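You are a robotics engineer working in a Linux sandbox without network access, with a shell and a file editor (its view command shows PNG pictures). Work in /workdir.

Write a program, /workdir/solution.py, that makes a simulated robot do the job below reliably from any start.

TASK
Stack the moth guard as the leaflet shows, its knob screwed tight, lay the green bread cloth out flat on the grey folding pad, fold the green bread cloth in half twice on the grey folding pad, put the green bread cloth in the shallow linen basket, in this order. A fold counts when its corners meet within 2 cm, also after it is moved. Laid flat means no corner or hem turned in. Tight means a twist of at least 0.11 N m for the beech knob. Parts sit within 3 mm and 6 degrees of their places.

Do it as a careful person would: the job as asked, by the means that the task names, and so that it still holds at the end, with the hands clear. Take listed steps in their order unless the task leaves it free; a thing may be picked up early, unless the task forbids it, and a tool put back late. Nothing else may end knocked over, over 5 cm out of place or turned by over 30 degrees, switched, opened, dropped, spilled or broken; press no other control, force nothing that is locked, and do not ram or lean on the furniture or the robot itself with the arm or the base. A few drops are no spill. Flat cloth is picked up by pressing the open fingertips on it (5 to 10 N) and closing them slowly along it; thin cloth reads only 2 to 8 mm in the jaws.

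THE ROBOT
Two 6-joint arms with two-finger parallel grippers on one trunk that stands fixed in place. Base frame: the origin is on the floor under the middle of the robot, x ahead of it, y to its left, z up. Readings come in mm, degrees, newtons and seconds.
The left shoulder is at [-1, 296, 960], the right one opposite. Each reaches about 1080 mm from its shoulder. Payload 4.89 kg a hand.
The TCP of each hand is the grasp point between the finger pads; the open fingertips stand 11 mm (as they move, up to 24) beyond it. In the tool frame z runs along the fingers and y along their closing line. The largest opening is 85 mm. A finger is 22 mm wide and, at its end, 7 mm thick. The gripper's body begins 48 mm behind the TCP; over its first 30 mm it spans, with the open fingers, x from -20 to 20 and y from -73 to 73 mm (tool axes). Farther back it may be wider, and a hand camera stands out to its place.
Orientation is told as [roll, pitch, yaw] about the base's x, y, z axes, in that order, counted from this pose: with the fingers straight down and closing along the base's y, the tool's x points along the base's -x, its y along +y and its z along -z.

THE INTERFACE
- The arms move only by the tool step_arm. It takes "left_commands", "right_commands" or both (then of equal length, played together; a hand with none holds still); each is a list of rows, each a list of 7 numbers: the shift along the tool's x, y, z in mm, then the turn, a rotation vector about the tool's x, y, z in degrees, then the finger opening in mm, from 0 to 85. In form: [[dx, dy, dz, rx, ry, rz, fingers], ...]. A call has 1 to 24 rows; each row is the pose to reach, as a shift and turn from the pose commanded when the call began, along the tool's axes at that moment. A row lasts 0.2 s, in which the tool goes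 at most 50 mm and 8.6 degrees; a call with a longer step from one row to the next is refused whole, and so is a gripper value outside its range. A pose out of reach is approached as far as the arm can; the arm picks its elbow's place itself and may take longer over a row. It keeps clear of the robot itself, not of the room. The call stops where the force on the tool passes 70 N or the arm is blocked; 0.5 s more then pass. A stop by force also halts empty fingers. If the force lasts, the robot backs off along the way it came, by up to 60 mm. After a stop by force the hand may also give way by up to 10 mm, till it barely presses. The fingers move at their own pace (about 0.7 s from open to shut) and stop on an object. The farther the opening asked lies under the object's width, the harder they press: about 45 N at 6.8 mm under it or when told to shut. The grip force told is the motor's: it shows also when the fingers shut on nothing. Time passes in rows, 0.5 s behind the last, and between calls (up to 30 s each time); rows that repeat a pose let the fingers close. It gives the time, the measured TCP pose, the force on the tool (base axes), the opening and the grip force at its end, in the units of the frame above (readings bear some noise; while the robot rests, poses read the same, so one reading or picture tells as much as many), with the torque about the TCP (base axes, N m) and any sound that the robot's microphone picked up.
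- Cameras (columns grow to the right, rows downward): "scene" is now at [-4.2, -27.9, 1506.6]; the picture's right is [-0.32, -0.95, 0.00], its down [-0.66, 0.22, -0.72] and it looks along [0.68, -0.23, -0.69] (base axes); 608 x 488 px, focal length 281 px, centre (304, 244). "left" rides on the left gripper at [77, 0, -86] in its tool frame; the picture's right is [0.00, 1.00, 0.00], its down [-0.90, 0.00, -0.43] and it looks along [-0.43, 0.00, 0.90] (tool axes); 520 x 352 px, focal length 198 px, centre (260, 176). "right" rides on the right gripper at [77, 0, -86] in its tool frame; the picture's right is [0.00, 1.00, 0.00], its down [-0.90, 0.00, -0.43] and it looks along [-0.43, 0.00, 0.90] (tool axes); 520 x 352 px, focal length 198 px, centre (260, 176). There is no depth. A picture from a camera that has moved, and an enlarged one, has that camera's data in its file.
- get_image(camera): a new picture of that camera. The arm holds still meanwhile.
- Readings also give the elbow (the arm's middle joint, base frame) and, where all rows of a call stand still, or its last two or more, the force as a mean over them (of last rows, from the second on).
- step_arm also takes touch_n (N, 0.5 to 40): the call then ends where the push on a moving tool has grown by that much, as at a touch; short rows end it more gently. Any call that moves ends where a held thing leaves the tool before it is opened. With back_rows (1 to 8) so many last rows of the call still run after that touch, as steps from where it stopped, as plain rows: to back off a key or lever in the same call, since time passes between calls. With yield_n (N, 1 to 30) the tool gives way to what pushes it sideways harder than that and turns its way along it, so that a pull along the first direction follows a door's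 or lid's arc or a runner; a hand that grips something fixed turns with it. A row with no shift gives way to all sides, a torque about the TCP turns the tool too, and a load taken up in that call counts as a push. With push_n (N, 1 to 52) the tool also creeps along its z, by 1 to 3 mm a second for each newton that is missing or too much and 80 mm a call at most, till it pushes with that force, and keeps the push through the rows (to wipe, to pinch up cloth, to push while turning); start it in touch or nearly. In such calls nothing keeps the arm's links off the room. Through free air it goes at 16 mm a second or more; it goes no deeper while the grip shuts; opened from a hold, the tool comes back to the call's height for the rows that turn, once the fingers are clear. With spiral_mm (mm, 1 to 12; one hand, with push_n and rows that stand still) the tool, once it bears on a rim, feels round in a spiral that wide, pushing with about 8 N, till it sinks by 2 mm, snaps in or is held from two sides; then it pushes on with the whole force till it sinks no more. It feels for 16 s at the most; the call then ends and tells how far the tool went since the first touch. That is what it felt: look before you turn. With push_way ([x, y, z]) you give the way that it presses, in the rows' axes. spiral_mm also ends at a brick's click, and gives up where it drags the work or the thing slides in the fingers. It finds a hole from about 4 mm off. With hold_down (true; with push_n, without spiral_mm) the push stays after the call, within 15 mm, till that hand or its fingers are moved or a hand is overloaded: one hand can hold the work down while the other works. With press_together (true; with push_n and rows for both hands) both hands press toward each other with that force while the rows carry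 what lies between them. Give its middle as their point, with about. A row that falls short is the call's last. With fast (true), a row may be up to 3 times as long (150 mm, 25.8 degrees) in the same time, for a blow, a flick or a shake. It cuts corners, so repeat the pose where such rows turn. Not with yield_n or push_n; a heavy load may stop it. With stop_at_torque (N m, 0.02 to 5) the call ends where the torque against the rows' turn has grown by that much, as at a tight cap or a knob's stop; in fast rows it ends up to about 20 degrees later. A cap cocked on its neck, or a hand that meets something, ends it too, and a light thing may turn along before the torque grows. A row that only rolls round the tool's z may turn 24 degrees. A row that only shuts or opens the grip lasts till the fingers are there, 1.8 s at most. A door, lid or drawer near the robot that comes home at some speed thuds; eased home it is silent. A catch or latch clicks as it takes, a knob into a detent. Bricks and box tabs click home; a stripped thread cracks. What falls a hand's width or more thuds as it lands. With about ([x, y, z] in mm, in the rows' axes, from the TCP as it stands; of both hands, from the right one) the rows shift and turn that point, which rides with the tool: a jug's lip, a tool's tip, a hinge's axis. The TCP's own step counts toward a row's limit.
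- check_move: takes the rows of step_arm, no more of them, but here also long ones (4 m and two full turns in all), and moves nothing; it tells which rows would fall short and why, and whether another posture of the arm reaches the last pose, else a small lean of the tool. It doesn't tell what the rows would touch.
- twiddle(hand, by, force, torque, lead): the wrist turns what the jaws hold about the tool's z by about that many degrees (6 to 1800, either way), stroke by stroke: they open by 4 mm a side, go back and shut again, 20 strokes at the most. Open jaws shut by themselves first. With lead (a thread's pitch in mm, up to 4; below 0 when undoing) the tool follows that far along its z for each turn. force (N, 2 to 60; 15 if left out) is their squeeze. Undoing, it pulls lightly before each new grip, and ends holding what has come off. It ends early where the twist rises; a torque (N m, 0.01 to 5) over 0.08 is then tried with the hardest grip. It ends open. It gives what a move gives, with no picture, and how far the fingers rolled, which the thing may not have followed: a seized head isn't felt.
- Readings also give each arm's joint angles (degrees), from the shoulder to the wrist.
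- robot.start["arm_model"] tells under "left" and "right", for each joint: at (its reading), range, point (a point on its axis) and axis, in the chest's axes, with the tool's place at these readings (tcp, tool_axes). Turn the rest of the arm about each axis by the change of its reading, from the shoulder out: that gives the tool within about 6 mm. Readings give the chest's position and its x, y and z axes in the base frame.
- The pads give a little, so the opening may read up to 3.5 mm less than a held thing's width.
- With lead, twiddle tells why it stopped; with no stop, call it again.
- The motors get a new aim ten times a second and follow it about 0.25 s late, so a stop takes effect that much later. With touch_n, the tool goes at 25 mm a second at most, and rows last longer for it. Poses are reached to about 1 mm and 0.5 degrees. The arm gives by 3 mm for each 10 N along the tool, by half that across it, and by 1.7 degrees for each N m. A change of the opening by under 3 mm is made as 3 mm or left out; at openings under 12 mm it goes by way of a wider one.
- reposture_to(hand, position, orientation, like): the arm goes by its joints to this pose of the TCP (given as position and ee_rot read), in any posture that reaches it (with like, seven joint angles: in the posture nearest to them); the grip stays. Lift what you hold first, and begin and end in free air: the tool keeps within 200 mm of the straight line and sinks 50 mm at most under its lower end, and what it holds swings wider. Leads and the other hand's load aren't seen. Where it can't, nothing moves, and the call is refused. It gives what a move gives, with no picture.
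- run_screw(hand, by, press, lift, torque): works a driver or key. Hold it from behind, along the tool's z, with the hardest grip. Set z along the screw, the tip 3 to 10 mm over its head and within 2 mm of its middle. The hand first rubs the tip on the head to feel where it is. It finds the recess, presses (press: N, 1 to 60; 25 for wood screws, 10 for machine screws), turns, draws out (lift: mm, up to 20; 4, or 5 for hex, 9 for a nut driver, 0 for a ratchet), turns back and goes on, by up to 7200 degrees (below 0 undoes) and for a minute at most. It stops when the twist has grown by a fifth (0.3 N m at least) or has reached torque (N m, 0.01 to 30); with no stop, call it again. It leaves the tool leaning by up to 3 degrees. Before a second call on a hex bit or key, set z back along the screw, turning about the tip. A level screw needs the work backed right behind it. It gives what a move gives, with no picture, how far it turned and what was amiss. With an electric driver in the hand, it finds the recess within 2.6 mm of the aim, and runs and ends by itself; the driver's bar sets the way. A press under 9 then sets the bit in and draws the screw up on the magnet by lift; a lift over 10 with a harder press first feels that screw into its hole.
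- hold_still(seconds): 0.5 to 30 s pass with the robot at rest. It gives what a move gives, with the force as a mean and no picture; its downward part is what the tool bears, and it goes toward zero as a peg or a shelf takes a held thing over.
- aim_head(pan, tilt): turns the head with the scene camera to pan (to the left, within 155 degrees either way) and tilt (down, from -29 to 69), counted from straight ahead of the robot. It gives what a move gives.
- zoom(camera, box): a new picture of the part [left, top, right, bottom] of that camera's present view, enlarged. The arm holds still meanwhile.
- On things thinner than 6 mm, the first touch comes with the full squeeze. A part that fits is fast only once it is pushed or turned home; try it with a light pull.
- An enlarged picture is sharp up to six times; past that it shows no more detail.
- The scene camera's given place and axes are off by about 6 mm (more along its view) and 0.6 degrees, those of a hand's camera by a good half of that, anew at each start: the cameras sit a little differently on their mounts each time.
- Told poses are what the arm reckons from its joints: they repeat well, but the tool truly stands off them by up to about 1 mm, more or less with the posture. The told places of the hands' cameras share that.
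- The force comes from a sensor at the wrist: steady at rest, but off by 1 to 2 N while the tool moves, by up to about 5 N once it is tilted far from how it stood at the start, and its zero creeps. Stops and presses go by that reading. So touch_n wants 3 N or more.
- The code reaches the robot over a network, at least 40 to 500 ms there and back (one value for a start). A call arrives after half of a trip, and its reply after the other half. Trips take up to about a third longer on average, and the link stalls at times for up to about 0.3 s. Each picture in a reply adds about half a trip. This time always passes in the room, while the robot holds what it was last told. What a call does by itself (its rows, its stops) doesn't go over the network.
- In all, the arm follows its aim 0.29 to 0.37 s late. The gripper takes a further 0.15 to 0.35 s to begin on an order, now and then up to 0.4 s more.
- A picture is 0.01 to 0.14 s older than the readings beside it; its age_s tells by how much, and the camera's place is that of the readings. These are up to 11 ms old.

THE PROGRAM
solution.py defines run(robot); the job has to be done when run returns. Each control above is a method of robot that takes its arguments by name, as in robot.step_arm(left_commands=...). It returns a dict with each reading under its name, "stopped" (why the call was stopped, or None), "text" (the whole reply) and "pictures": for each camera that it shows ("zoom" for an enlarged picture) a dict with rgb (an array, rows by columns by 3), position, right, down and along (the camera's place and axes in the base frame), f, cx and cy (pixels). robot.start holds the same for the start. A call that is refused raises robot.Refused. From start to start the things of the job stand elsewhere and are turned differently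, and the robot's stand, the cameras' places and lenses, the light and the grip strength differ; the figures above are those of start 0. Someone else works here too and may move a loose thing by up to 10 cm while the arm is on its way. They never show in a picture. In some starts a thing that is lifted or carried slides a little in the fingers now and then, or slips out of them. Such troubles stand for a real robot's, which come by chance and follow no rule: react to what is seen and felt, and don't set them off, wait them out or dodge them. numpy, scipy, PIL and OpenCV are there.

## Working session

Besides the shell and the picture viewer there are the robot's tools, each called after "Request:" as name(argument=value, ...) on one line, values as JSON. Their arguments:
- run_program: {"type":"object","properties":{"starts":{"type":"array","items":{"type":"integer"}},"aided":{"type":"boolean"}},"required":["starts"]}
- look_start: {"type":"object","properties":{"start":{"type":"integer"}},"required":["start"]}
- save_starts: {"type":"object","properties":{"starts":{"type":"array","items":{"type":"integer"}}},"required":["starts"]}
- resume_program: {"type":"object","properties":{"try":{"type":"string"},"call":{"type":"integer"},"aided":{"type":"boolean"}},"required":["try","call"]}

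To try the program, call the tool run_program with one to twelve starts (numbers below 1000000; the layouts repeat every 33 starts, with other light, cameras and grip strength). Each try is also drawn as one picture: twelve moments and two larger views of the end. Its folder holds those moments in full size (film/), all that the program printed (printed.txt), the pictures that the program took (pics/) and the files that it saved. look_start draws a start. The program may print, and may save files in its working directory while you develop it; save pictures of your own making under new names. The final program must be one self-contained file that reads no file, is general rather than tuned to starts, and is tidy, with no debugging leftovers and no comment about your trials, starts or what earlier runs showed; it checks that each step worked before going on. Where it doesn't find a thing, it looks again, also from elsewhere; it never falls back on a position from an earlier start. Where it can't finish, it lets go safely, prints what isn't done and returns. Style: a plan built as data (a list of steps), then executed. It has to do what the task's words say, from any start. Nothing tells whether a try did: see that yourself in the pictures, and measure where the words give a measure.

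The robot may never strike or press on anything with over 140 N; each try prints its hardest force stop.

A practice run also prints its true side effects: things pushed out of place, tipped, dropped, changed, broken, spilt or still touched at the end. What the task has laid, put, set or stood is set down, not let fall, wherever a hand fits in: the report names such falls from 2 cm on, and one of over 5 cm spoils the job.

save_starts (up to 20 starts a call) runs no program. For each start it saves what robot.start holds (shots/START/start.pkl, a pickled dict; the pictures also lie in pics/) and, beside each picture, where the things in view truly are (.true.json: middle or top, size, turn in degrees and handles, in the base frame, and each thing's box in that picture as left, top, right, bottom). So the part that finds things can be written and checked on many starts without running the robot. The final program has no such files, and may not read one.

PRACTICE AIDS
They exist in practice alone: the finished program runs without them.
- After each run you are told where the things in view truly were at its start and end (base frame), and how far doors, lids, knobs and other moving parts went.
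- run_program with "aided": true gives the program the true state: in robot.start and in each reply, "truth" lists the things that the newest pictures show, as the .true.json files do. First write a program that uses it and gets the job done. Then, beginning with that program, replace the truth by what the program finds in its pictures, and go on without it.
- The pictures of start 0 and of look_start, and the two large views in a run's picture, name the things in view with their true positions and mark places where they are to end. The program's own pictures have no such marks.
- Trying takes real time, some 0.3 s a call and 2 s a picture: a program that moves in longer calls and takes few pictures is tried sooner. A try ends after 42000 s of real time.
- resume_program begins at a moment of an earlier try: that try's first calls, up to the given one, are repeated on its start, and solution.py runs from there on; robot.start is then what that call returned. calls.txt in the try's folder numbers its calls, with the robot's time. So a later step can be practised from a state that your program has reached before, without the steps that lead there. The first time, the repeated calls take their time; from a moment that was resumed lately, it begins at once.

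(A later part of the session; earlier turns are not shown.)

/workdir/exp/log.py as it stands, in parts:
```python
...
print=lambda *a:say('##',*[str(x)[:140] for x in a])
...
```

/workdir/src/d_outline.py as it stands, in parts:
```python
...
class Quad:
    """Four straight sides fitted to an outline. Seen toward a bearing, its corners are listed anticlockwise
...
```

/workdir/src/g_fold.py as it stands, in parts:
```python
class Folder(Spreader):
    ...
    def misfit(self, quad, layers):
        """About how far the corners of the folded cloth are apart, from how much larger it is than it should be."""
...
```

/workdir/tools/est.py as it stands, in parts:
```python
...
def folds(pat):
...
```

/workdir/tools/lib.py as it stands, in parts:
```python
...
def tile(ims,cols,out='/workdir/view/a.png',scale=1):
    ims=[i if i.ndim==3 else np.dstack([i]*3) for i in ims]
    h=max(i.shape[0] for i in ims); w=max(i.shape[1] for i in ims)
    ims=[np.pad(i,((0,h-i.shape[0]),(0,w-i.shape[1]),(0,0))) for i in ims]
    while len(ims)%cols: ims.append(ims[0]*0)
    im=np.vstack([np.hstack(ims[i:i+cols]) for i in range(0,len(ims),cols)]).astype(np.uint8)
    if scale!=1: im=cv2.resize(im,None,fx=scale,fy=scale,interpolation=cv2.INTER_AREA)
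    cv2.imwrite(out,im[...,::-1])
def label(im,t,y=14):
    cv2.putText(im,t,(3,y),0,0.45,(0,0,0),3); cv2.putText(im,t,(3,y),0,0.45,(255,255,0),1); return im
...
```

```bash
cd /workdir && cat src/f_cloth.py
```

```text
# ---------------------------------------------------------------- the cloth

class Cloth:
    """Handles the cloth. Hands are placed by their tips; a hand's yaw is the way in which the cloth leaves it."""

    TIP = 20.0
    OVERHANG = 16.0
    GAP = 3.5
    INSET = 14.0

    def __init__(self, room):
        self.room, self.body = room, room.body
        self.side = 358.0
        self.splay = {"left": 45, "right": 45}
        self.lean = {"left": 48, "right": 48}
        self.edge = None

    def tip(self, hand):
        p, axes = self.body.aim[hand]
        return p + self.TIP * axes[:, 2]

    def span(self):
        return norm(self.tip("left") - self.tip("right"))

    def holds(self, hand):
        return self.body.opening[hand] == 0 and self.body.width(hand) > 1.0

    def check_hold(self, *hands):
        if not all(map(self.holds, hands)):
            raise Miss("the cloth has slipped from the jaws")

    def stance(self, hand, tip, yaw, opening=30):
        """The least leaning pose that brings a hand's tip to a place, and how easy it is."""
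        radial, options = bearing(tip - self.body.reach[hand].base), []
        for lean in range(0, 73, 4):
            for aside in (0, 20, -20, 40) if lean else (0,):
                axes = tool_axes(yaw, lean, radial + aside)
                pose = tip - self.TIP * axes[:, 2], axes
                options.append((pose, self.room.ease(hand, [pose], opening)))
                if options[-1][1] > 6:
                    return options[-1]
        return max(options, key=lambda option: option[1])

    def carry(self, *stops, **options):
        """Moves through stops that map hands to (tip, yaw)."""
        ways = {hand: [(*self.stance(hand, *stop[hand])[0], None) for stop in stops] for hand in stops[0]}
        return self.body.travel(ways, **options)

    def abreast(self, middle, span, yaw):
        """A stop with both hands side by side, facing a bearing."""
        return {hand: (middle + side * span / 2 * heading(yaw + 90), yaw - side * self.splay[hand])
                for hand, side in SIDES.items()}

    def lip(self, hand, place, opening=0, yaw=None, lean=None):
        """The row that puts the lower fingertip at a place, with one finger above the other and the camera outward."""
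        yaw = self.edge.yaw if yaw is None else yaw
        axes = tool_axes(yaw - 90 * SIDES[hand], self.lean[hand] if lean is None else lean, yaw)
        return place + axes @ [0, SIDES[hand] * opening / 2, -finger_length(opening)], axes, opening

    def feel_edge(self):
        """Finds the table's near edge with both hands, and how far they can lean there."""
        room, body, pad, points = self.room, self.body, self.room.pad, []
        for hand, side in SIDES.items():
            def row(x, z):
                return self.lip(hand, pad.at(x, 140 * side, z), 60, pad.yaw, 42)
            for x in -pad.half - np.array([38, 70, 100]):
                room.hop(hand, *row(x, 12))
                if not body.go(hand, *row(x, -10), touch_n=4, pace=4)["stopped"]:
                    break
            if not body.go(hand, *row(x + 48, -10), touch_n=3, pace=2)["stopped"]:
                raise Miss("the table's edge is not beside the pad")
            points.append(at_height(pad.at(0, 140 * side) + body.pose(hand)[0] - row(0, 0)[0], room.z))
            body.go(hand, body.aim[hand][0] - 15 * pad.x)
        self.edge = Frame(np.mean(points, 0), bearing(points[0] - points[1]) - 90)
        room.park(*HANDS)
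        if abs(self.edge.yaw - pad.yaw) > 2.5:
            raise Miss("the table's edge does not run along the pad")
        for hand, side in SIDES.items():
            for self.lean[hand] in (48, 45, 42, 39, 36, 32):
                way = [self.lip(hand, self.edge.at(x, y * side, z), opening)
                       for y in (65 + 65 * side, 190) for x, z, opening in ((-44, 250, 0), (-44, 10, 0), (-38, -26, 70))]
                if body.reaches(hand, room.over(hand, *way[0]) + way):
                    break

    def overview(self):
        """The cloth's outline; it is looked for on the pad first and then to both sides."""
        room = self.room
        for y in (0, -330, 200):
            outline = Outline(room.sweep(room.pad.at(0, y)), room.pad.at(0, y, 2))
            if outline.area > 8000:
                return outline
        raise Miss("the cloth is not in sight")

    def setting(self, hand, place, yaw, opening, shift=0.0):
        """The least leaning pose that sets the fingertips on the table and can slide them, and how easy it is."""
        options = []
        for lean in sorted(range(-40, 41, 8), key=abs):
            axes = tool_axes(yaw, lean)
            p = at_height(place, self.room.z) - axes @ [11 * np.sign(lean), 0, finger_length(opening)]
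            options.append(((p, axes), min(4, self.room.ease(hand, [(p, axes), (p + shift, axes)], opening))))
        return max(options, key=lambda option: option[1])

    def hover(self, places, opening, shift=0.0):
        """Brings open fingertips over the cloth; places maps hands to (place, yaw)."""
        poses = {hand: self.setting(hand, *places[hand], opening, shift)[0] for hand in places}
        self.body.travel({hand: self.room.over(hand, p + 24 * UP, axes, opening) for hand, (p, axes) in poses.items()})

    def press(self, *hands):
        """Sets the hovering fingertips on the cloth."""
        for hand in hands:
            if not self.body.go(hand, self.body.aim[hand][0] - 40 * UP, touch_n=4, pace=4)["stopped"]:
                raise Miss("the fingers have missed the table")

    def glide(self, hands, pivot, *stops):
        """Slides and turns the cloth under the fingertips, so that a point of it passes stops (place, angle);
        then lifts them."""
        body, track = self.body, [(np.zeros(3), 0.0)]
        for place, angle in stops:
            shift, turned = track[-1]
            track += [(shift + min(1, 1.6 * t) * (at_height(place - pivot, 0) - shift), turned + t * (angle - turned))
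                      for t in np.linspace(0, 1, 2 + int(abs(angle - turned) / 7.5))[1:]]
        ways = {h: [(pivot + shift + turn(UP, angle) @ (body.aim[h][0] - pivot), turn(UP, angle) @ body.aim[h][1], None)
                    for shift, angle in track[1:]] for h in hands}
        body.travel(ways, pace=14, push_n=4, push_way=(-UP @ body.aim[hands[-1]][1]).tolist())
        with suppress(Slip):
            body.travel({h: [(body.aim[h][0] + 40 * UP, None, None)] for h in hands})

    def swivel(self, middle, angle, place, rest):
        """Turns the cloth about its middle at a place, and slides it on to where it is to rest."""
        self.hover({"right": (middle, self.edge.yaw - 90 * round(angle / 240))}, 85)
        self.press("right")
        self.glide(["right"], middle, (place, angle), (rest, angle))

    def sight_end(self, hands, left, right):
        """Where the cloth's two near corners lie. One that is hidden is taken to be as far off as the other."""
        pictures, yaw, errors = [self.body.look(h) for h in hands], bearing(left - right) - 90, []
        for picture, corner, side in ((pictures[0], left, 1), (pictures[-1], right, -1)):
            with suppress(Miss):
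                errors.append(near_corner(picture, corner, yaw, side) - corner)
        return (left + errors[0], right + errors[-1]) if errors else (left, right)

    def offer(self, left, right, y, overhang=OVERHANG):
        """Slides the end between two corners out over the table's edge; gives the width of that end."""
        end, width = Frame((left + right) / 2, bearing(left - right) - 90), norm(left - right)
        wide = width > 0.75 * self.side
        across = {h: side * (width / 2 - 52) for h, side in SIDES.items()} if wide else {"right": 0}
        self.hover({h: (end.at(58, a), end.yaw) for h, a in across.items()}, 60 if wide else 85)
        left, right = self.sight_end(across, left, right)
        self.press(*across)
        self.glide(list(across), (left + right) / 2, (self.edge.at(-overhang, y), self.edge.yaw + 90 - bearing(left - right)))
        return norm(left - right)

    def clamp(self, across, overhang=OVERHANG):
        """Scoops the overhang up with the lower fingers, outward against a corner that droops, and shuts the jaws on it;
        across maps hands to places."""
        room, body, edge, gap = self.room, self.body, self.edge, self.GAP

        def rows(hand, way):
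            return [self.lip(hand, edge.at(-x, across[hand] + y * SIDES[hand], z), opening) for x, y, z, opening in way]
        under = [(overhang + 16, -9, 25, 70), (overhang + 16, -9, -22, 70), (overhang, -9, -30, 70), (gap, -9, -30, 70)]
        body.travel({h: room.over(h, *rows(h, under)[0], height=110) + rows(h, under[1:]) for h in across})
        rise = [(gap, -8, -23, 62), (gap + 2, -3, -18, 56), (gap + 4, 3, -14, 50), (gap + 4, 5, -8, 42), (gap + 1, 3, -2, 34),
                (gap, 0, 2, 26), (2, 0, 3, 17), (1, 0, 3, 8)] + 3 * [(1, 0, 3, 0)]
        body.travel({h: rows(h, rise) for h in across})
        self.check_hold(*across)
        self.splay = {h: 90 for h in HANDS}

    def release(self, *hands):
        body = self.body
        body.travel({h: [(None, None, 56), (body.aim[h][0] + 70 * UP - 30 * body.aim[h][1][:, 2], None, None)]
                     for h in hands}, pace=20)

    def let_go(self):
        """Puts the cloth down on the pad if a hand may hold it, and takes both hands away."""
        room, body, pad = self.room, self.body, self.room.pad
        shut = [h for h in HANDS if body.opening[h] == 0 and body.width(h) < 20]
        for hand in HANDS:
            if hand not in shut:
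                if pad.local(self.tip(hand))[0] < 25 - pad.half and self.tip(hand)[2] < room.z + 50:
                    body.go(hand, body.aim[hand][0] - 35 * pad.x + 8 * UP)
                room.park(hand)
        if any(self.tip(h)[2] > room.z + 25 or pad.local(self.tip(h))[0] < -200 for h in shut):
            span = np.clip(self.span(), 160, 220) * (len(shut) - 1)
            body.travel({h: [(body.aim[h][0] + 150 * (self.tip(h)[2] < room.z + 150) * UP, None, None)] for h in shut})
            stops = [self.abreast(pad.at(x, 20, z), span, pad.yaw) for x, z in ((-150, 500), (-70, 450), (-50, 300), (-70, 40))]
            self.carry(*({h: stop[h] for h in shut} for stop in stops), pace=30)
        if shut:
            self.release(*shut)
            room.park(*HANDS)


class Spreader(Cloth):
    """Lays the cloth out flat: it finds corners by letting it hang, and lays it down from two of them."""

    BLUNT = 8.5

    def grab_heap(self, outline):
        """The right hand takes the cloth wherever it is thickest."""
        room, body = self.room, self.body
        depth = ndimage.distance_transform_edt(outline.mask & (self.edge.local(outline.plan.xy)[..., 0] > 0))
        inner = outline.plan.xy[depth > 0.8 * depth.max()]
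        grips = [self.stance("right", at_height(random.choice(inner), room.z + 5), random.uniform(-30, 60), 60)
                 for _ in range(8)]
        p, axes = max(grips, key=lambda grip: min(grip[1], 6) - grip[0][1][2, 2])[0]
        room.hop("right", p + 90 * UP, axes, 56)
        body.travel({"right": [(p + z * UP, None, None) for z in range(44, -16, -4)]}, touch_n=3)
        body.go("right", opening=0, push_n=5)
        self.check_hold("right")
        body.go("right", body.reach["right"].nearest(p + 200 * UP, axes))

    def sight_lowest(self, taker, holder, yaw, level):
        """The lowest tip of the hanging cloth, seen from three sides and from so high that the table is behind it."""
        room, body = self.room, self.body
        aim = at_height(self.tip(holder), level)
        for _ in range(4):
            self.check_hold(holder)
            pictures = []
            for turned in (-33, 33, 0):
                room.hop(taker, aim + 95 * UP - 175 * heading(yaw + turned), tool_axes(yaw + turned, 52), 85, height=0)
                pictures.append(body.look(taker, aim, 135))
            tip = lowest_tip(pictures, self.tip(holder), room.z + 60)
            lowest = aim[2] + 110 if tip is None else tip[2]
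            if lowest > self.tip(holder)[2] - 80:
                break
            if lowest < room.z + 165:
                self.carry({holder: (self.tip(holder) + (room.z + 220 - lowest) * UP, -45 * SIDES[holder])})
                lowest = room.z + 220
            elif -75 < lowest - aim[2] < 25:
                return tip
            aim[2] = lowest + 15
        raise Miss("the cloth does not hang from the hand")

    def take_lowest(self, taker, holder, height, length):
        """One hand lifts the cloth and the other takes its lowest point."""
        room, body = self.room, self.body
        place = room.pad.at(-110, 40, height)
        yaw, level = bearing(place - body.reach[taker].base) - 8 * SIDES[taker], place[2] - length
        self.carry({holder: (place, -45 * SIDES[holder])})
        for bite, depth in ((14, 9), (22, 4), (30, 0)):
            tip = self.sight_lowest(taker, holder, yaw, level)
            goal, level = tip + bite * UP, tip[2] + 15
            axes = max((tool_axes(yaw + turned, lean) for turned in (0, 15, -15) for lean in (74, 62)), key=lambda a: min(
                6, room.ease(taker, [(goal - back * a[:, 2] - 34 * UP, a) for back in (4, 80)], 70)))
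            grip = goal - depth * axes[:, 2]
            nearer = body.reach[taker].nearest(grip, axes, 8) - grip
            if norm(nearer) > 1:
                body.go(holder, body.aim[holder][0] + nearer, pace=12)
            below = grip + nearer - 34 * UP
            body.travel({taker: [(below - 70 * axes[:, 2], axes, 70), (below, None, None),
                                 (below + 34 * UP, None, None), (None, None, None), (None, None, 0)]}, pace=30)
            if self.holds(taker):
                self.splay[taker] = 70
                return
            body.travel({taker: [(None, None, 70), (below, None, None), (below - 70 * axes[:, 2], None, None)]})
        raise Miss("the lowest corner of the cloth eludes the jaws")

    def hand_over(self, holder):
        """Both hands come level and one lets go."""
        room, body = self.room, self.body
        self.carry(self.abreast(room.pad.at(-110, 40 + 50 * SIDES[holder], 560), min(self.span() - 15, 220), room.pad.yaw))
        body.go(holder, opening=85)
        room.park(holder)

    def stretch(self, start, yaw, length):
        """Lifts the cloth by both grips, ready to be laid from a place, and draws it taut between them."""
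        middle = start - 0.45 * length * heading(yaw) + (length + 70) * UP
        span = min(self.span() - 25, 380)
        self.carry(self.abreast(middle, span, wrap(yaw, 180)), pace=32)
        self.check_hold(*HANDS)
        self.carry(self.abreast(middle, min(span + 200, 1.45 * self.side), wrap(yaw, 180)), pace=4.5, touch_n=3)
        self.check_hold(*HANDS)

    def lay(self, start, yaw, length, way, slack=0):
        """Lowers the stretched cloth from a place and draws it a way along the pad, so that it trails toward a bearing.
        Near the table the right hand comes inward by some slack."""
        span, facing, stops = self.span() - 10, wrap(yaw, 180), []
        for x, z in [*(length * np.array([(-0.03, 1.14), (0, 1.05), (0.14, 0.94), (0.4, 0.68), (0.85, 0.14)])), (way, 10)]:
            inward = slack * (z < 100)
            middle = start - x * heading(yaw) + z * UP + inward / 2 * heading(facing + 90)
            stops.append(self.abreast(middle, span - inward, facing))
        self.carry(*stops, pace=30)
        self.check_hold(*HANDS)

    def corner_toward(self, outline, way):
        """The outline's corner that juts out farthest toward a bearing: its tip and the way inward."""
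        tip = outline.rim[np.argmax(outline.rim @ heading(way)[:2])]
        for corner in outline.corners:
            if norm(corner.tip - tip) < 25:
                return at_height(corner.tip, self.room.z), bearing(corner.inward)
        near = outline.plan.xy[outline.mask & (np.linalg.norm(outline.plan.xy - tip, axis=-1) < 45)]
        return at_height(tip, self.room.z), bearing(near.mean(0) - tip)

    def pinch(self, tip, inward):
        """The right hand takes a corner: one finger stands beside its hem, and the other pushes the cloth against it."""
        body = self.body
        for opening, inset, beyond in ((38, 15, 3), (50, 22, 3), (44, 48, 0), (50, 72, -8)):
            place = tip + inset * heading(inward + 45) + (opening / 2 - beyond) * heading(inward - 45)
            self.hover({"right": (place, inward + 45)}, opening)
            self.press("right")
            p, axes = body.aim["right"]
            with suppress(Slip):
                body.play({"right": [(p, axes, opening), (p, axes, 0)]}, push_n=8, push_way=(-UP @ axes).tolist())
                body.go("right", p + 12 * UP, pace=4)
                if body.width("right") > 1.4:
                    self.splay["right"] = 90
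                    return
            body.go("right", p + 12 * UP, opening=30)
        raise Miss("a corner of the cloth eludes the jaws")

    def take_diagonal(self):
        """The hands take the lowest point in turn until they hold opposite corners."""
        for _ in range(3):
            for taker, holder in (HANDS[::-1], HANDS):
                self.hand_over(taker)
                self.take_lowest(taker, holder, 660, 410)
            if self.span() > 1.05 * self.side:
                return

    def pick_up(self, outline):
        """Gets opposite corners into the hands. Of the corners that lie open, it begins with the one across from
        the worst; if there is none, it begins anywhere."""
        quad = Quad(outline, self.edge.yaw)
        worst = quad.corners[np.argmax(quad.blunt), :2]
        corners = [corner for corner in outline.corners if self.edge.local(corner.tip)[0] > 12 and min(corner.length.values()) > 80
                   and self.setting("right", corner.tip, bearing(corner.inward) + 45, 40)[1] > 0]
        if corners:
            corner = max(corners, key=lambda c: norm(c.tip - worst))
            self.pinch(at_height(corner.tip, self.room.z), bearing(corner.inward))
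            self.body.go("right", at_height(outline.middle, self.room.z + 330) - 90 * self.edge.x, tool_axes(45))
            self.take_lowest("left", "right", 660, 410)
        else:
            self.grab_heap(outline)
            self.take_lowest("left", "right", 520, 200)
        if self.span() < 1.05 * self.side:
            self.take_diagonal()

    def take_neighbours(self):
        """Gets two neighbouring corners into the hands, by way of a triangle laid down from two opposite ones."""
        yaw = self.room.pad.yaw + 215
        track = self.room.pad.at(-30, 0) + 232 * heading(yaw), yaw, 0.7 * self.side
        self.stretch(*track)
        self.lay(*track, 240, slack=80)
        self.release("right")
        outline = self.overview()
        offsets = outline.rim - self.tip("left")[:2]
        apart = np.linalg.norm(offsets, axis=1)
        angles = np.degrees(np.arctan2(offsets[:, 1], offsets[:, 0]))
        self.pinch(*self.corner_toward(outline, angles[apart > 0.6 * apart.max()].min() - 35))
        self.splay["left"] = 0

    def spread(self):
        """Once the cloth hangs open, lays it down with its held hem over the table's edge, where that falls open."""
        pad, edge = self.room.pad, self.edge
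        track = pad.at(70, -10), edge.yaw, self.side - 20
        for _ in range(5):
            self.stretch(*track)
            tips = [self.tip(h) for h in HANDS]
            if sheet_cover(self.body.look("scene", np.mean(tips, 0) - 200 * UP, 300), *tips) > 0.3:
                self.lay(*track, edge.local(pad.centre)[0] + 144)
                return self.release("right")
            self.take_diagonal()
            self.take_neighbours()
        raise Miss("the cloth does not hang open")

    def draw_back(self, outline):
        """Draws the part that hangs over the table's edge up onto the pad. The left hand lets go once the right
        one has the cloth under its fingers."""
        body, edge, quad = self.body, self.edge, Quad(outline, self.edge.yaw)
        places = edge.local(outline.plan.xy)
        inner = places[ndimage.distance_transform_edt(outline.mask & (places[..., 0] > 0)) > 42]
        if not len(inner):
            raise Miss("too little of the cloth lies on the table")
        askew = wrap(bearing(quad.corners[3] - quad.corners[2]) - 90 - edge.yaw)
        hem, length = quad.corners[2:].mean(0), quad.sides[2]
        if abs(askew) > 35 or abs(length / self.side - 1) > 0.07:
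            askew, hem, length = 0, edge.at(inner[:, 0].max() + 42, (inner[:, 1].min() + inner[:, 1].max()) / 2), self.side
        goal = edge.at(max(length + 20, edge.local(hem)[0] + 14), -10)
        place = edge.at(*inner[np.argmin(np.linalg.norm(inner - edge.local(hem), axis=1))])
        self.hover({"right": (place, edge.yaw + askew)}, 70, at_height(goal - hem, 0))
        self.press("right")
        if body.opening["left"] == 0:
            touching = body.aim["right"][0]
            body.go("right", touching - 4 * UP)
            self.release("left")
            self.room.park("left")
            with suppress(Slip):
                body.go("right", touching)
        self.glide(["right"], hem, (goal, -askew))

    def smooth(self, tip, outward):
        """Wipes a corner that stands up outward and presses it down."""
        self.hover({"right": (tip - 44 * outward, wrap(bearing(outward), 180))}, 0, 38 * outward)
        self.press("right")
        p = self.body.pose("right")[0]
        self.body.travel({"right": [(p + x * outward + z * UP, None, None) for x, z in ((0, 3), (38, 3), (38, -3), (38, 24))]},
                         pace=7)

    def bluntness(self, outline):
        """How much of its most blunt corner is missing, if the cloth is spread out; otherwise infinity."""
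        quad = Quad(outline, self.edge.yaw)
        spread = (quad.sides.min() > 0.88 * self.side and np.ptp(quad.sides) < 24 and quad.skew < 18
                  and np.abs(quad.tips - quad.corners).max() < 24 and quad.ragged < 20 and min(quad.hems) > 0.6)
        return quad.blunt.max() if spread else math.inf

    def take_hem(self, outline):
        """Takes the corners of the near hem; tells whether that lies straight enough for it."""
        edge = self.edge
        for left, right in permutations([at_height(corner.tip, self.room.z) for corner in outline.corners], 2):
            if (abs(norm(left - right) / self.side - 1) < 0.06 and abs(wrap(bearing(left - right) - 90 - edge.yaw)) < 25
                    and edge.local(left)[0] < edge.local(outline.middle)[0] - 70):
                half = self.offer(left, right, -15) / 2 - self.INSET
                self.clamp({h: side * half - 15 for h, side in SIDES.items()})
                self.body.travel({h: [(self.body.aim[h][0] + 90 * UP + 20 * edge.x, None, None)] for h in HANDS}, pace=24)
                return True
        return False

    def flatten(self):
        """Spreads the cloth until it lies flat. A corner that stands up is smoothed. For one that is turned in,
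        the cloth is first laid anew, since pressing would set the crease."""
        edge = self.edge
        self.room.posts.pop("cloth", None)
        lays = relays = draws = wipes = 0
        while True:
            outline = self.overview()
            overhangs = edge.local(outline.rim)[:, 0].min() < 2
            if self.body.opening["left"] == 0 or overhangs and draws < 2:
                draws += 1
                self.draw_back(outline)
                continue
            bluntness = math.inf if overhangs else self.bluntness(outline)
            if bluntness < (6, 7, self.BLUNT)[wipes]:
                return
            if bluntness < (20 if relays else 11.5, 11.5, 0)[wipes]:
                wipes += 1
                quad = Quad(outline, edge.yaw)
                for tip in quad.tips[quad.blunt > 6]:
                    self.smooth(tip, unit(tip - quad.middle))
                continue
            if lays == 4:
                raise Miss("the cloth does not come to lie flat")
            relays += 1
            if relays > 1 or not self.take_hem(outline):
                relays = 0
                self.pick_up(outline)
                self.take_neighbours()
            self.spread()
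            lays, draws, wipes = lays + 1, 0, 0
```

```bash
cd /workdir && cat src/g_fold.py src/h_plan.py exp/all.py exp/log.py
```

```text
class Folder(Spreader):
    """Folds the cloth and puts it away. Its near end is slid over the table's edge, so that the jaws get all layers."""

    TOLERANCE = {2: 18, 4: 19}
    SPINE = 26.0

    def __init__(self, room):
        super().__init__(room)
        self.sizes = {}

    def dangle(self, hand, frame, place, least):
        """The least leaning row in which a hand holds the cloth at a place in a frame."""
        rows = [self.lip(hand, frame.at(*place), 0, frame.yaw, lean) for lean in range(least, 69, 4)]
        return max(rows, key=lambda row: min(6, self.body.reach[hand].margin(*row[:2])))

    def withdraw(self):
        """Opens both hands and draws their lower fingers out from under the hem."""
        ways, back = {}, -self.edge.x
        for hand, side in SIDES.items():
            p, axes = self.body.aim[hand]
            p = p + 13 * side * axes[:, 1]
            ways[hand] = [(p + shift, None, 30) for shift in (0, 0, 0, 40 * back + 6 * UP, 65 * back + 50 * UP)]
        self.body.travel(ways, pace=14)

    def double(self, quad, y, layers, lead):
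        """Hangs the cloth by its near end, draws its lower half onto the pad and lays the upper half back on that.
        The hands end ahead of the lower hem by a lead (x, y), since the held hem falls back when it is let go."""
        body, edge, length = self.body, self.edge, quad.sides[1::2].mean() - 3
        width = self.offer(*quad.corners[:2], y)
        half = width / 2 - self.INSET

        def move(frame, way, wider=0.0, **options):
            body.travel({h: [self.dangle(h, frame, (x, side * (half + wider), z), self.lean[h]) for x, z in way]
                         for h, side in SIDES.items()}, **options)
            self.check_hold(*HANDS)
        self.clamp({h: y + side * half for h, side in SIDES.items()})
        track = Frame(edge.at(0, y), edge.yaw)
        move(track, [(10, 50)])
        move(track, [(10, 50)], 9, touch_n=3, pace=0.6)
        half = max(half, self.span() / 2 - 1)
        move(track, [(46, length - 40), (36, length + 10), (-39, length + 10), (-39, length - 100)], pace=30)
        hem = 275 - 0.655 * length
        move(track, [(56, length - 105), (190, 0.62 * length), (275, 0.48 * length), (245, 0.38 * length),
                     (hem + 110, 0.3 * length), (hem + 72, 0.2 * length)], pace=22)
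        left, right = (track.at(hem + 10, side * width / 2, layers) for side in SIDES.values())
        for way in ([(11, 58)], [(3, 34), (0, 9 + 2 * layers), (-3, 9 + 2 * layers)]):
            left, right = self.sight_end(HANDS, left, right)
            end = Frame(at_height((left + right) / 2, self.room.z), bearing(left - right) - 90)
            move(Frame(end.at(*lead), end.yaw), way, pace=14)
        self.withdraw()
        self.room.park("left")

    def misfit(self, quad, layers):
        """About how far the corners of the folded cloth are apart, from how much larger it is than it should be."""
        width, depth = self.sizes[layers]
        if layers == 2 and quad.sides[0] < quad.sides[1]:
            width, depth = depth, width
        excess = np.abs(quad.sides - [width, depth, width, depth])
        halved = np.array([width, depth]) < 0.75 * self.side
        return max(norm(excess.reshape(2, 2).max(0) * (1 + halved)), quad.blunt.max(), quad.ragged)

    def inspect(self, layers, outline=None):
        quad = Quad(outline or self.overview(), self.edge.yaw)
        if self.misfit(quad, layers) > self.TOLERANCE[layers]:
            raise Undone("the corners of the cloth do not meet")
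        return quad

    def fold_once(self):
        outline = self.overview()
        if self.bluntness(outline) > self.BLUNT + 1.5:
            raise Undone("the cloth does not lie flat")
        quad = Quad(outline, self.edge.yaw)
        self.sizes[2] = quad.sides[2] + 2, quad.sides[1::2].mean() / 2 - 1
        self.double(quad, -15, 1, (self.OVERHANG + 12, -4))
        self.inspect(2)

    def fold_again(self):
        edge, quad = self.edge, self.inspect(2)
        if quad.sides[0] > quad.sides[1]:
            self.swivel(quad.middle, edge.yaw + 95 - quad.yaw, *(edge.at(quad.sides[0] / 2 + x, 40) for x in (-8, 6)))
            quad = self.inspect(2)
        self.sizes[4] = quad.sides[::2].mean() + 2, quad.sides[1::2].mean() / 2 - 2
        self.double(quad, 72, 2, (self.OVERHANG + 12, 4))
        self.inspect(4)

    def swing_in(self, floor, length):
        """Swings the hanging cloth level about the basket's far rim, so that its layers slide back into line,
        draws it off the rim and sets it on the floor."""
        body, rim, height, radius = self.body, self.room.basket.half - 4, BASKET_HEIGHT - 4, length - 38
        way = [(rim + 46, length + 70, 15, 20), (rim + 46, height + radius, 15, 20)]
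        for angle, lean in ((80, 15), (55, 15), (30, 42), (8, 42)):
            way.append((rim - radius * heading(angle)[0], height + radius * heading(angle)[1], lean, 20))
        for x, z, lean, pace in way + [(rim - length - 12, 55, 36, 6), (max(50 - rim, -length / 2), 12, 18, 20)]:
            body.travel({"right": [self.dangle("right", floor, (x, 0, z), lean)]}, pace=pace)
        self.check_hold("right")

    def stow(self):
        """Carries the folded cloth by its last crease and draws it over the basket's far rim onto its floor."""
        room, body, edge = self.room, self.body, self.edge
        room.find_basket()
        quad = self.inspect(4)
        if edge.local(quad.middle)[1] < -room.pad.half:
            raise Undone("the cloth has left the pad")
        if quad.hems[0] > quad.hems[2]:
            self.swivel(quad.middle, edge.yaw + 185 - quad.yaw, edge.at(160, 20), edge.at(130, 0))
            quad = self.inspect(4)
        self.offer(*quad.corners[:2], 0, self.SPINE)
        self.clamp({"right": 0}, self.SPINE)
        if body.width("right") > 7.5:
            body.travel({"right": [self.lip("right", edge.at(x, 0, z), opening) for x, z, opening in
                                   ((-4, 2, 30), (-4, 2, 30), (-5, -20, 60), (-45, -24, 60), (-45, 25, 60))]}, pace=14)
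            self.swivel(edge.at(quad.sides[1] / 2 - self.SPINE, 0), 0, edge.at(110, 0), edge.at(130, 0))
            raise Miss("the crease has bunched up in the jaws")
        length = quad.sides[1] - self.SPINE + self.GAP
        way = [(edge, (10, 0, 60), 38), (edge, (65, 0, length), 15), (edge, (85, 0, length + 90), 15),
               (room.basket, (-30, 0, length + 90), 15)]
        body.travel({"right": [self.dangle("right", *stop) for stop in way]}, pace=24)
        room.see_basket(body.look("right"))
        floor = Frame(at_height(room.basket.centre, room.z + 5), room.basket.yaw)
        self.swing_in(floor, length)
        p, axes = body.aim["right"]
        body.travel({"right": [(p - t * (70 * axes[:, 2] + 10 * floor.x), None, 18) for t in (0, 0, 0, 1)]}, pace=12)
        picture = room.view("right", floor.centre, 400, 190)
        room.see_basket(picture)
        quad = self.inspect(4, Outline(picture, floor.at(0, 0, 4)))
        if np.abs(room.basket.local(quad.corners)).max() > room.basket.half:
            raise Undone("the cloth lies over the basket's rim")
        room.park(*HANDS)


# ---------------------------------------------------------------- the plan

LEAFLET = [RING, CAPSULE, RING, CAPSULE, RING, CAPSULE, RING]
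Step = namedtuple("Step", "goal action let_go tries")


def make_plan(room):
    guard, cloth = Guard(room, LEAFLET), Folder(room)
    rest = partial(room.park, *HANDS)
    stacking = [Step(f"stack part {number}, a {kind.name}", partial(guard.stack, kind), guard.let_go, 6)
                for number, kind in enumerate(LEAFLET, 1)]
    return [
        Step("measure the hand cameras", room.calibrate, rest, 2),
        Step("find the pad and the basket", room.survey, rest, 3),
        *stacking[:2],
        Step("stand the knob clear of the growing stack", guard.stand_knob, guard.let_go, 6),
        *stacking[2:],
        Step("screw the knob tight", guard.screw_knob, guard.let_go, 6),
        Step("find the table's edge", cloth.feel_edge, cloth.let_go, 3),
        Step("lay the cloth out flat", cloth.flatten, cloth.let_go, 12),
        Step("fold the cloth in half", cloth.fold_once, cloth.let_go, 10),
        Step("fold the cloth in half again", cloth.fold_again, cloth.let_go, 7),
        Step("put the cloth in the basket", cloth.stow, cloth.let_go, 5),
    ]


def execute(plan):
    """Does the steps in order, going back when an earlier result is lost; gives the steps that are not done."""
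    misses, index = [0] * len(plan), 0
    while index < len(plan):
        step = plan[index]
        try:
            step.action()
            index += 1
        except Miss as miss:
            print(f"Could not {step.goal}: {miss}.")
            for _ in range(3):
                with suppress(Miss):
                    step.let_go()
                    break
            misses[index] += 1
            spent = misses[index] >= step.tries
            index -= isinstance(miss, Undone)
            if spent:
                break
    return plan[index:]


def run(robot):
    left = execute(make_plan(Room(Body(robot))))
    print("Not done: " + "; ".join(step.goal for step in left) if left else "The job is done.")
_LIMIT=6000
_c2=Body.call
def _timed(self,name,**k):
    if _time.time()-_T0>_LIMIT: raise RuntimeError('time')
    return _c2(self,name,**k)
Body.call=_timed
def _run(robot):
    room=Room(Body(robot)); plan=make_plan(room)
    for part in ([s._replace(tries=3) for s in plan[:11]],plan[11:]):
        try: say('LEFT',[s.goal[:12] for s in execute(part)][:1])
        except RuntimeError: say('TIME'); return
        except Exception: say('CRASH',_tb.format_exc()[-500:].replace('\n',' ')[-330:]); plan[3].let_go()
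# ---- dev logging round the real program
import os as _os, traceback as _tb
_START=int(_os.getcwd().split('start')[-1]) if 'start' in _os.getcwd() else -1
print=lambda *a:say('##',*[str(x)[:140] for x in a])
_G={}
def _wrapm(cls,name,after):
    f=getattr(cls,name)
    def g(self,*a,**k):
        r=f(self,*a,**k)
        try: after(self,r,*a)
        except Miss: raise
        except Exception as e: say('logerr',name,repr(e)[:60]) if 'truth' in _G['room'].body.state else None
        return r
    setattr(cls,name,g)
def _near(b,name,p):
    t=truth(b,name)
    return min(t,key=lambda t:norm((np.array(t.get('centre',t.get('top')))-p)[:2])) if t else None
def _cl(self,r,kind,c,*a):
    t=_near(self.body,kind.name,c); e=None if r[0] is None else (r[0]-t['centre'])[:2]
    if e is None or norm(e)>2.5 or t['tilt']>2 or r[1] is not None: say('look',kind.name[-4:],e,'tilt',t['tilt'],r[1])
def _rod(self,r,*a):
    t=truth(self.body,'moth guard foot')[0]; say('.rod',(self.rod-t['centre'])[:2],'tip',self.tip-t['foot_top_z'][1],'tilt',t['tilt'])
def _scan(self,r,*a): say('.scan',a,self.rod[:2],' '.join(f"{p.kind.name[-4]}{p.score:.2f}" for p in self.loose))
_wrapm(Guard,'close_look',_cl); _wrapm(Guard,'sight_rod',_rod); _wrapm(Guard,'scan',_scan)
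_wrapm(Guard,'grasp',lambda s,r,k,*a:say('.grasp',r[2]-s.room.z,s.body.width('left')-2*k.radius*s.scale))
_wrapm(Guard,'shift',lambda s,r,k,b,*a:say('shift',k.name[-4:],*a))
_wrapm(Guard,'stack',lambda s,r,k:say('.top',len(s.stacked),s.top-s.base,s.scale))
def _knob(s,r):
    b=s.body; zoom_at(b,'scene',b.scene,at_height(s.rod,s.top-70),150); say('GUARD done')
    k,f=truth(b,'beech knob')[0],truth(b,'moth guard foot')[0]; say('.knob',k['foot_top_z'][0]-f['foot_top_z'][1],np.array(k['centre'])-f['centre'])
_wrapm(Guard,'screw_knob',_knob)
def _room(s,r,b): _G['room']=s
_wrapm(Room,'__init__',_room)
def _sv(s,r): say('.offset',*s.body.camera_offset.values()); say('.grey folding pad',s.pad.centre); say('.PAD',s.pad.yaw); say('.basket',s.basket.centre)
_wrapm(Room,'survey',_sv); _wrapm(Room,'sweep',lambda s,r,*a:say('.SWEEP'))
_wrapm(Room,'see_basket',lambda s,r,*a:say('.see_basket',r,s.basket.centre,s.basket.yaw,s.basket.half,s.basket.score))
_wrapm(Cloth,'feel_edge',lambda s,r:(_G.update(C=s),say('.edge',s.room.pad.local(s.edge.centre),s.edge.yaw-s.room.pad.yaw,s.room.pad.half,list(s.lean.values()))))
def T3(C):
    c=np.array(truth(C.body,'green bread cloth')[0]['own_corners']); return np.c_[C.edge.local(c),c[:,2]-C.room.z]
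def snap(s,tag,z=250):
    t=truth(s.body,'green bread cloth')
    if not t: return say(tag)
    t=t[0]; c=np.array(t['own_corners'])
    say(tag,*[f"{h[0]}{np.argmin(np.linalg.norm(c-s.tip(h),axis=1))}/{np.linalg.norm(c-s.tip(h),axis=1).min():.0f}" for h in HANDS if s.body.opening[h]==0])
_wrapm(Spreader,'take_lowest',lambda s,r,*a:snap(s,f'took {s.span():.0f}',350))
_wrapm(Spreader,'stretch',lambda s,r,*a:snap(s,f'str {s.span():.0f}',250))
def _lo(s,r,*a):
    c=np.array(truth(s.body,'green bread cloth')[0]['own_corners']); say('.tip',(r-c[np.argmin(c[:,2])]).round())
_wrapm(Spreader,'sight_lowest',_lo)
def _q(q): return (q.sides.round(),'sk%.0f bl%.0f rg%.0f'%(q.skew,q.blunt.max(),q.ragged))
def _fl(s,r,o):
    q=Quad(o,s.edge.yaw); t=truth(s.body,'green bread cloth')
    say('FLAT' if r<s.BLUNT else 'open',t[0]['lies_open'] if t else '',*((q.blunt.round(),*(_q(q)+(min(q.hems),) if r>99 else ()),'z',T3(s)[[np.argmin(np.linalg.norm(T3(s)[:,:2]-s.edge.local(c),axis=1)) for c in q.corners],2].round() if t else '') if o.area>90000 else ()))
_wrapm(Spreader,'bluntness',_fl); _wrapm(Spreader,'smooth',lambda s,r,*a:say('smooth'))
_tt=turned_thing
def turned_thing(*a):
    r=_tt(*a); say('knobfit',r[0],r[2][2]); return r
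_sc=sheet_cover
def sheet_cover(*a):
    r=_sc(*a); say('cover %.1f'%r); return r
def _mf(s,r,q,n):
    say('FOLD',n,'est %.0f'%r,*_q(q))
    c=T3(s); d=np.linalg.norm(c[:,None]-c,axis=-1)[np.triu_indices(4,1)]
    say('   true',np.sort(d)[:2].round() if n==2 else round(d.max()),(c-c.mean(0)*(n==4))[:,:2].round())
_wrapm(Folder,'misfit',_mf)
_wrapm(Cloth,'swivel',lambda s,r,m,a,*_:say('swivel',round(a)))
_wrapm(Spreader,'take_hem',lambda s,r,o:say('hem',r))
_wrapm(Cloth,'clamp',lambda s,r,a,*_:say('.clamp',[s.body.width(h) for h in a]))
_nc=near_corner
def near_corner(p,guess,yaw,side):
    r=_nc(p,guess,yaw,side); C=_G['C']
    if truth(C.body,'green bread cloth'):
        d=T3(C)[:,:2]-C.edge.local(r); say('.corner',side,(C.edge.local(r)-C.edge.local(guess)).round(),d[(np.linalg.norm(d,axis=1)<40)&(T3(C)[:,2]<30)].round())
    return r
_run=run
def run(robot):
    try: _run(robot)
    except Exception: say('CRASH',_tb.format_exc()[-700:])
def _ser(v):
    if isinstance(v,np.ndarray): return f"np.array({v.tolist()})"
    if isinstance(v,Kind): return {FOOT:'FOOT',RING:'RING',CAPSULE:'CAPSULE',KNOB:'KNOB'}[v]
    if isinstance(v,Part): return "Part(%s)"%','.join(map(_ser,v))
    if isinstance(v,Frame): return f"_fr({_ser(v.centre)},{float(v.yaw)},{getattr(v,'half',0)})"
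    if isinstance(v,dict): return "{%s}"%','.join(f"{k!r}:{_ser(x)}" for k,x in v.items() if k not in('room','body'))
    if isinstance(v,(list,tuple)): return "[%s]"%','.join(map(_ser,v))
    return repr(v.item() if isinstance(v,np.generic) else v)
def _fr(c,y,h):
    f=Frame(c,y); f.half=h; f.score=1; return f
_wrapm(Guard,'__init__',lambda s,r,*a:_G.update(G=s)); _wrapm(Cloth,'__init__',lambda s,r,*a:_G.update(C=s))
_c1=Body.call
def _dump(self,name,**k):
    if 'C' in _G:
        s=_ser([vars(_G['room']),vars(_G['G']),vars(_G['C']),dict(camera_offset=self.camera_offset,opening=self.opening)])
        if s!=_G.get('last'): _G['last']=s; open('state.txt','a').write(f"{_N[0]} {s}\n")
    return _c1(self,name,**k)
Body.call=_dump
```

```bash
cd /workdir && cat tools/est.py tools/corn.py tools/lib.py; sed -n 1,80p src/c_see.py
```

```text
import sys,re; sys.path.insert(0,'tools')
from lib import *
g=load('a_base.py','c_see.py','d_outline.py','b_room.py','e_guard.py','f_cloth.py','g_fold.py'); globals().update(g)
def folds(pat):
  for d in sorted(glob.glob(f'runs/{pat}_*')):
    S=open(d+'/state.txt').readlines()
    for l in open(d+'/log.txt'):
        if 'FOLD' in l:
            n=int(l.split('|')[1]); k=int(l.split('FOLD')[1].split()[0]); s=[x for x in S if int(x.split(' ')[0])<=n][-1]
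            m=re.search(r"'edge':_fr\(np.array\((\[.*?\])\),([-\d.e]+)",s); F=Folder.__new__(Folder); F.edge=Frame(np.array(eval(m[1])),float(m[2])); F.side=358.; F.sizes=eval(re.search(r"'sizes':(\{.*?\})",s)[1])
            p=pic(g,f'{d}/p{n:03d}_rz.png'); f2=f'{d}/p{n-2:03d}_rz.png'; B=not os.path.exists(f2)
            t=[t for t in p.meta['truth'] if 'own_corners' in t][0]; c=np.array(t['own_corners']); D=np.sort(np.linalg.norm(c[:,None]-c,axis=-1)[np.triu_indices(4,1)])
            yield d[5:].replace('start','')+f':{n}',k,B,F,Outline(p if B else [pic(g,f2),p],at_height(t['centre'],F.edge.centre[2]+2+7*B)),D[1] if k==2 else D[-1]
if __name__=='__main__':
    R={}
    for name,k,B,F,o,true in folds(sys.argv[1]): R.setdefault((k,B),[]).append((round(true),round(F.misfit(Quad(o,F.edge.yaw),k))))
    for k,v in R.items(): print(k,' '.join(f'{a}:{b}' for a,b in sorted(set(v))))
import sys,re; sys.path.insert(0,'/workdir/tools')
from lib import *
# corn.py cols half run:n ... top views round the cloth's corners' mean (half>100: round the cloth's middle)
g=load('a_base.py','c_see.py','d_outline.py'); globals().update(g)
ims=[]; half=float(sys.argv[2])
for a in sys.argv[3:]:
    r,n,*w=a.split(':'); f=glob.glob(f"runs/{r.replace('_','_start')}/p{int(n):03d}_*.png")[0]
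    p=pic(g,f); t=[t for t in p.meta['truth'] if 'own_corners' in t][0]; c=np.array(t['own_corners'])
    k=c[[int(i) for i in w[0]]].mean(0) if w else c.mean(0) if half<100 else at_height(t['centre'],c[:,2].mean())
    f2=f.replace(f'p{int(n):03d}',f'p{int(n)-2:03d}')
    if os.path.exists(f2) and norm(pic(g,f2).position-p.position)<9: p=[p,pic(g,f2)]
    pl=Plan(p,k,half,half/150); im=pl.rgb
    for q,col in zip(c,((255,0,0),(255,255,0),(0,0,255),(255,0,255))): cv2.circle(im,tuple(np.rint((q[:2]-pl.origin)/pl.cell).astype(int).tolist()),3,col)
    ims.append(label(np.ascontiguousarray(im.transpose(1,0,2)[::-1,::-1]),a))
tile(ims,int(sys.argv[1]))
import json,glob,os,sys,pickle
import numpy as np, cv2
def load(*parts):
    g={}
    for p in parts: exec(compile(open('/workdir/src/'+p).read(),p,'exec'),g)
    return g
def pic(g,f):
    m=json.load(open(f[:-4]+'.json')); m['rgb']=cv2.imread(f)[...,::-1]
    p=g['Picture'](m); p.meta=m
    if m.get('offset') is not None:
        st=m['state']; h=m['hand']; ax=g['Rotation'].from_euler('xyz',st[h+'_ee_rot'],degrees=True).as_matrix()@g['FINGERS_DOWN']
        p.position=p.position+ax@m['offset']; p.hide_hand(np.array(st[h+'_position']),ax,st[h+'_grip_width'])
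    return p
def tile(ims,cols,out='/workdir/view/a.png',scale=1):
    ims=[i if i.ndim==3 else np.dstack([i]*3) for i in ims]
    h=max(i.shape[0] for i in ims); w=max(i.shape[1] for i in ims)
    ims=[np.pad(i,((0,h-i.shape[0]),(0,w-i.shape[1]),(0,0))) for i in ims]
    while len(ims)%cols: ims.append(ims[0]*0)
    im=np.vstack([np.hstack(ims[i:i+cols]) for i in range(0,len(ims),cols)]).astype(np.uint8)
    if scale!=1: im=cv2.resize(im,None,fx=scale,fy=scale,interpolation=cv2.INTER_AREA)
    cv2.imwrite(out,im[...,::-1])
def label(im,t,y=14):
    cv2.putText(im,t,(3,y),0,0.45,(0,0,0),3); cv2.putText(im,t,(3,y),0,0.45,(255,255,0),1); return im
def things(s):
    T={}
    for c in ['scene','left','right']:
        for x in json.load(open(f'/workdir/shots/{s%33}/pics/000_{c}.true.json'))['things']:
            T[(x['name'],tuple(x.get('centre',x.get('top'))))]=x
    o={}
    for k,x in T.items(): o.setdefault(k[0],[]).append(x)
    return o


# ---------------------------------------------------------------- seeing

PAD_EDGE_BIAS = np.array([-0.3, 0.0, -1.4])


def log_colours(rgb, blur=0.7):
    """Brightness, green over red and green over blue, all as logarithms."""
    logs = np.log(cv2.GaussianBlur(rgb.astype(np.float32), (0, 0), blur) + 6)
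    return logs.mean(-1), logs[..., 1] - logs[..., 0], logs[..., 1] - logs[..., 2]


def disc(radius):
    return cv2.getStructuringElement(cv2.MORPH_ELLIPSE, (2 * int(radius) + 1,) * 2)


def opened(mask, radius):
    return cv2.morphologyEx(mask.astype(np.uint8), cv2.MORPH_OPEN, disc(radius)) > 0


def closed(mask, radius):
    return cv2.morphologyEx(mask.astype(np.uint8), cv2.MORPH_CLOSE, disc(radius)) > 0


def largest(mask):
    labels, count = ndimage.label(mask)
    return labels == 1 + np.argmax(np.bincount(labels.ravel())[1:]) if count else mask


def sample(image, pixels):
    return ndimage.map_coordinates(image, [pixels[..., 1], pixels[..., 0]], order=1, mode="nearest")


def left_of(v):
    return np.stack([-v[..., 1], v[..., 0]], -1)


def blurred(image, sigma):
    return cv2.GaussianBlur(np.asarray(image, np.float32), (0, 0), sigma)


def slopes(image, sigma):
    """The steps of an image along its columns and rows, scaled so that an edge gives its height."""
    down, across = np.gradient(blurred(image, sigma))
    return 2.5 * sigma * across, 2.5 * sigma * down


def tint(rgb, name):
    """How strongly each pixel has a colour."""
    light, over_red, over_blue = log_colours(rgb)
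    return {"red": -over_red + 0.6 * np.minimum(over_blue, 0), "purple": -over_blue - 0.4 * np.maximum(over_red, 0),
            "yellow": over_blue - over_red / 2, "brown": over_blue / 2 - over_red, "grey": 2 * over_red - over_blue - light,
            "green": np.minimum(over_red + 0.45 * over_blue, 2 * over_blue + 0.45 * over_red + 0.1),
            "slate": -np.log(blurred(rgb.max(-1), 0.7) + 6)}[name]


class Plan:
    """One or several pictures redrawn on a level plane; columns run along x, rows along y."""

    def __init__(self, pictures, centre, half, cell=1.0):
        self.origin, self.z, self.cell = np.array(centre[:2], float) - half, centre[2], cell
        steps = np.arange(0, 2 * half + cell / 2, cell)
        self.xy = np.stack(np.meshgrid(steps, steps), -1) + self.origin
        colours, weights = [], []
        for picture in pictures if isinstance(pictures, list) else [pictures]:
            pixels = picture.pixel(np.dstack([self.xy, np.full(self.xy.shape[:2], self.z)])).astype(np.float32)
            coarse = 0.4 * cell * picture.f / norm(picture.position - centre)
            rgb = cv2.GaussianBlur(picture.rgb, (0, 0), coarse) if coarse > 0.6 else picture.rgb
            depth = cv2.distanceTransform(np.pad(picture.free, 1).astype(np.uint8), cv2.DIST_L2, 3)[1:-1, 1:-1]
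            colours.append(cv2.remap(rgb, pixels, None, cv2.INTER_CUBIC, borderMode=cv2.BORDER_REPLICATE))
            weights.append(cv2.remap(depth, pixels, None, cv2.INTER_NEAREST)[..., None].astype(float) ** 8 + 1e-3)
        self.rgb = np.rint(sum(c * w for c, w in zip(colours, weights)) / sum(weights)).astype(np.uint8)
        self.seen = sum(weights)[..., 0] > 0.1

    def point(self, row, column):
        return np.array([*(self.origin + self.cell * np.array([column, row])), self.z])


def table_height(pictures, centre, heights):
```

```bash
cd /workdir && cat > /tmp/b.py <<'E'
import sys; sys.path.insert(0,'tools')
from est import *
ims=[]
for name,k,B,F,o,true in folds('040'):
    if B:
        q=Quad(o,F.edge.yaw); print(name,round(true),round(F.misfit(q,k)), np.percentile(o.light[o.mask],[1,5,25,50,75]).round(2))
        s=slice(200,480)
        rgb=o.plan.rgb.copy(); 
        for p in o.rim: rgb[int(p[1]-o.plan.origin[1]),int(p[0]-o.plan.origin[0])]=(255,0,0)
        if name.endswith('704') or len(ims)<3:
            ims+= [label(rgb[s,s].copy(),name),np.clip(o.green[s,s]*180,0,255),np.clip((o.light[s,s]-np.median(o.light[o.mask]))*150+160,0,255)]
tile(ims,3)
E
rm -f view/a.png; python3 /tmp/b.py
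```

```text
040_660:436 57 86 [4.29 4.35 4.54 4.65 4.77]
040_662:475 13 12 [4.12 4.24 4.43 4.53 4.6 ]
040_664:478 11 9 [4.23 4.3  4.59 4.73 4.84]
040_665:746 21 13 [4.21 4.28 4.53 4.64 4.73]
040_671:511 9 9 [4.05 4.11 4.37 4.55 4.69]
040_672:428 10 7 [3.98 4.09 4.51 4.7  4.82]
040_677:704 14 36 [3.79 3.95 4.36 4.57 4.69]
040_677:982 15 9 [3.87 4.   4.41 4.58 4.72]
040_684:493 35 40 [3.94 4.04 4.4  4.63 4.87]
040_684:834 19 19 [3.97 4.07 4.36 4.67 4.82]
040_691:452 12 11 [3.88 4.04 4.27 4.39 4.51]
```

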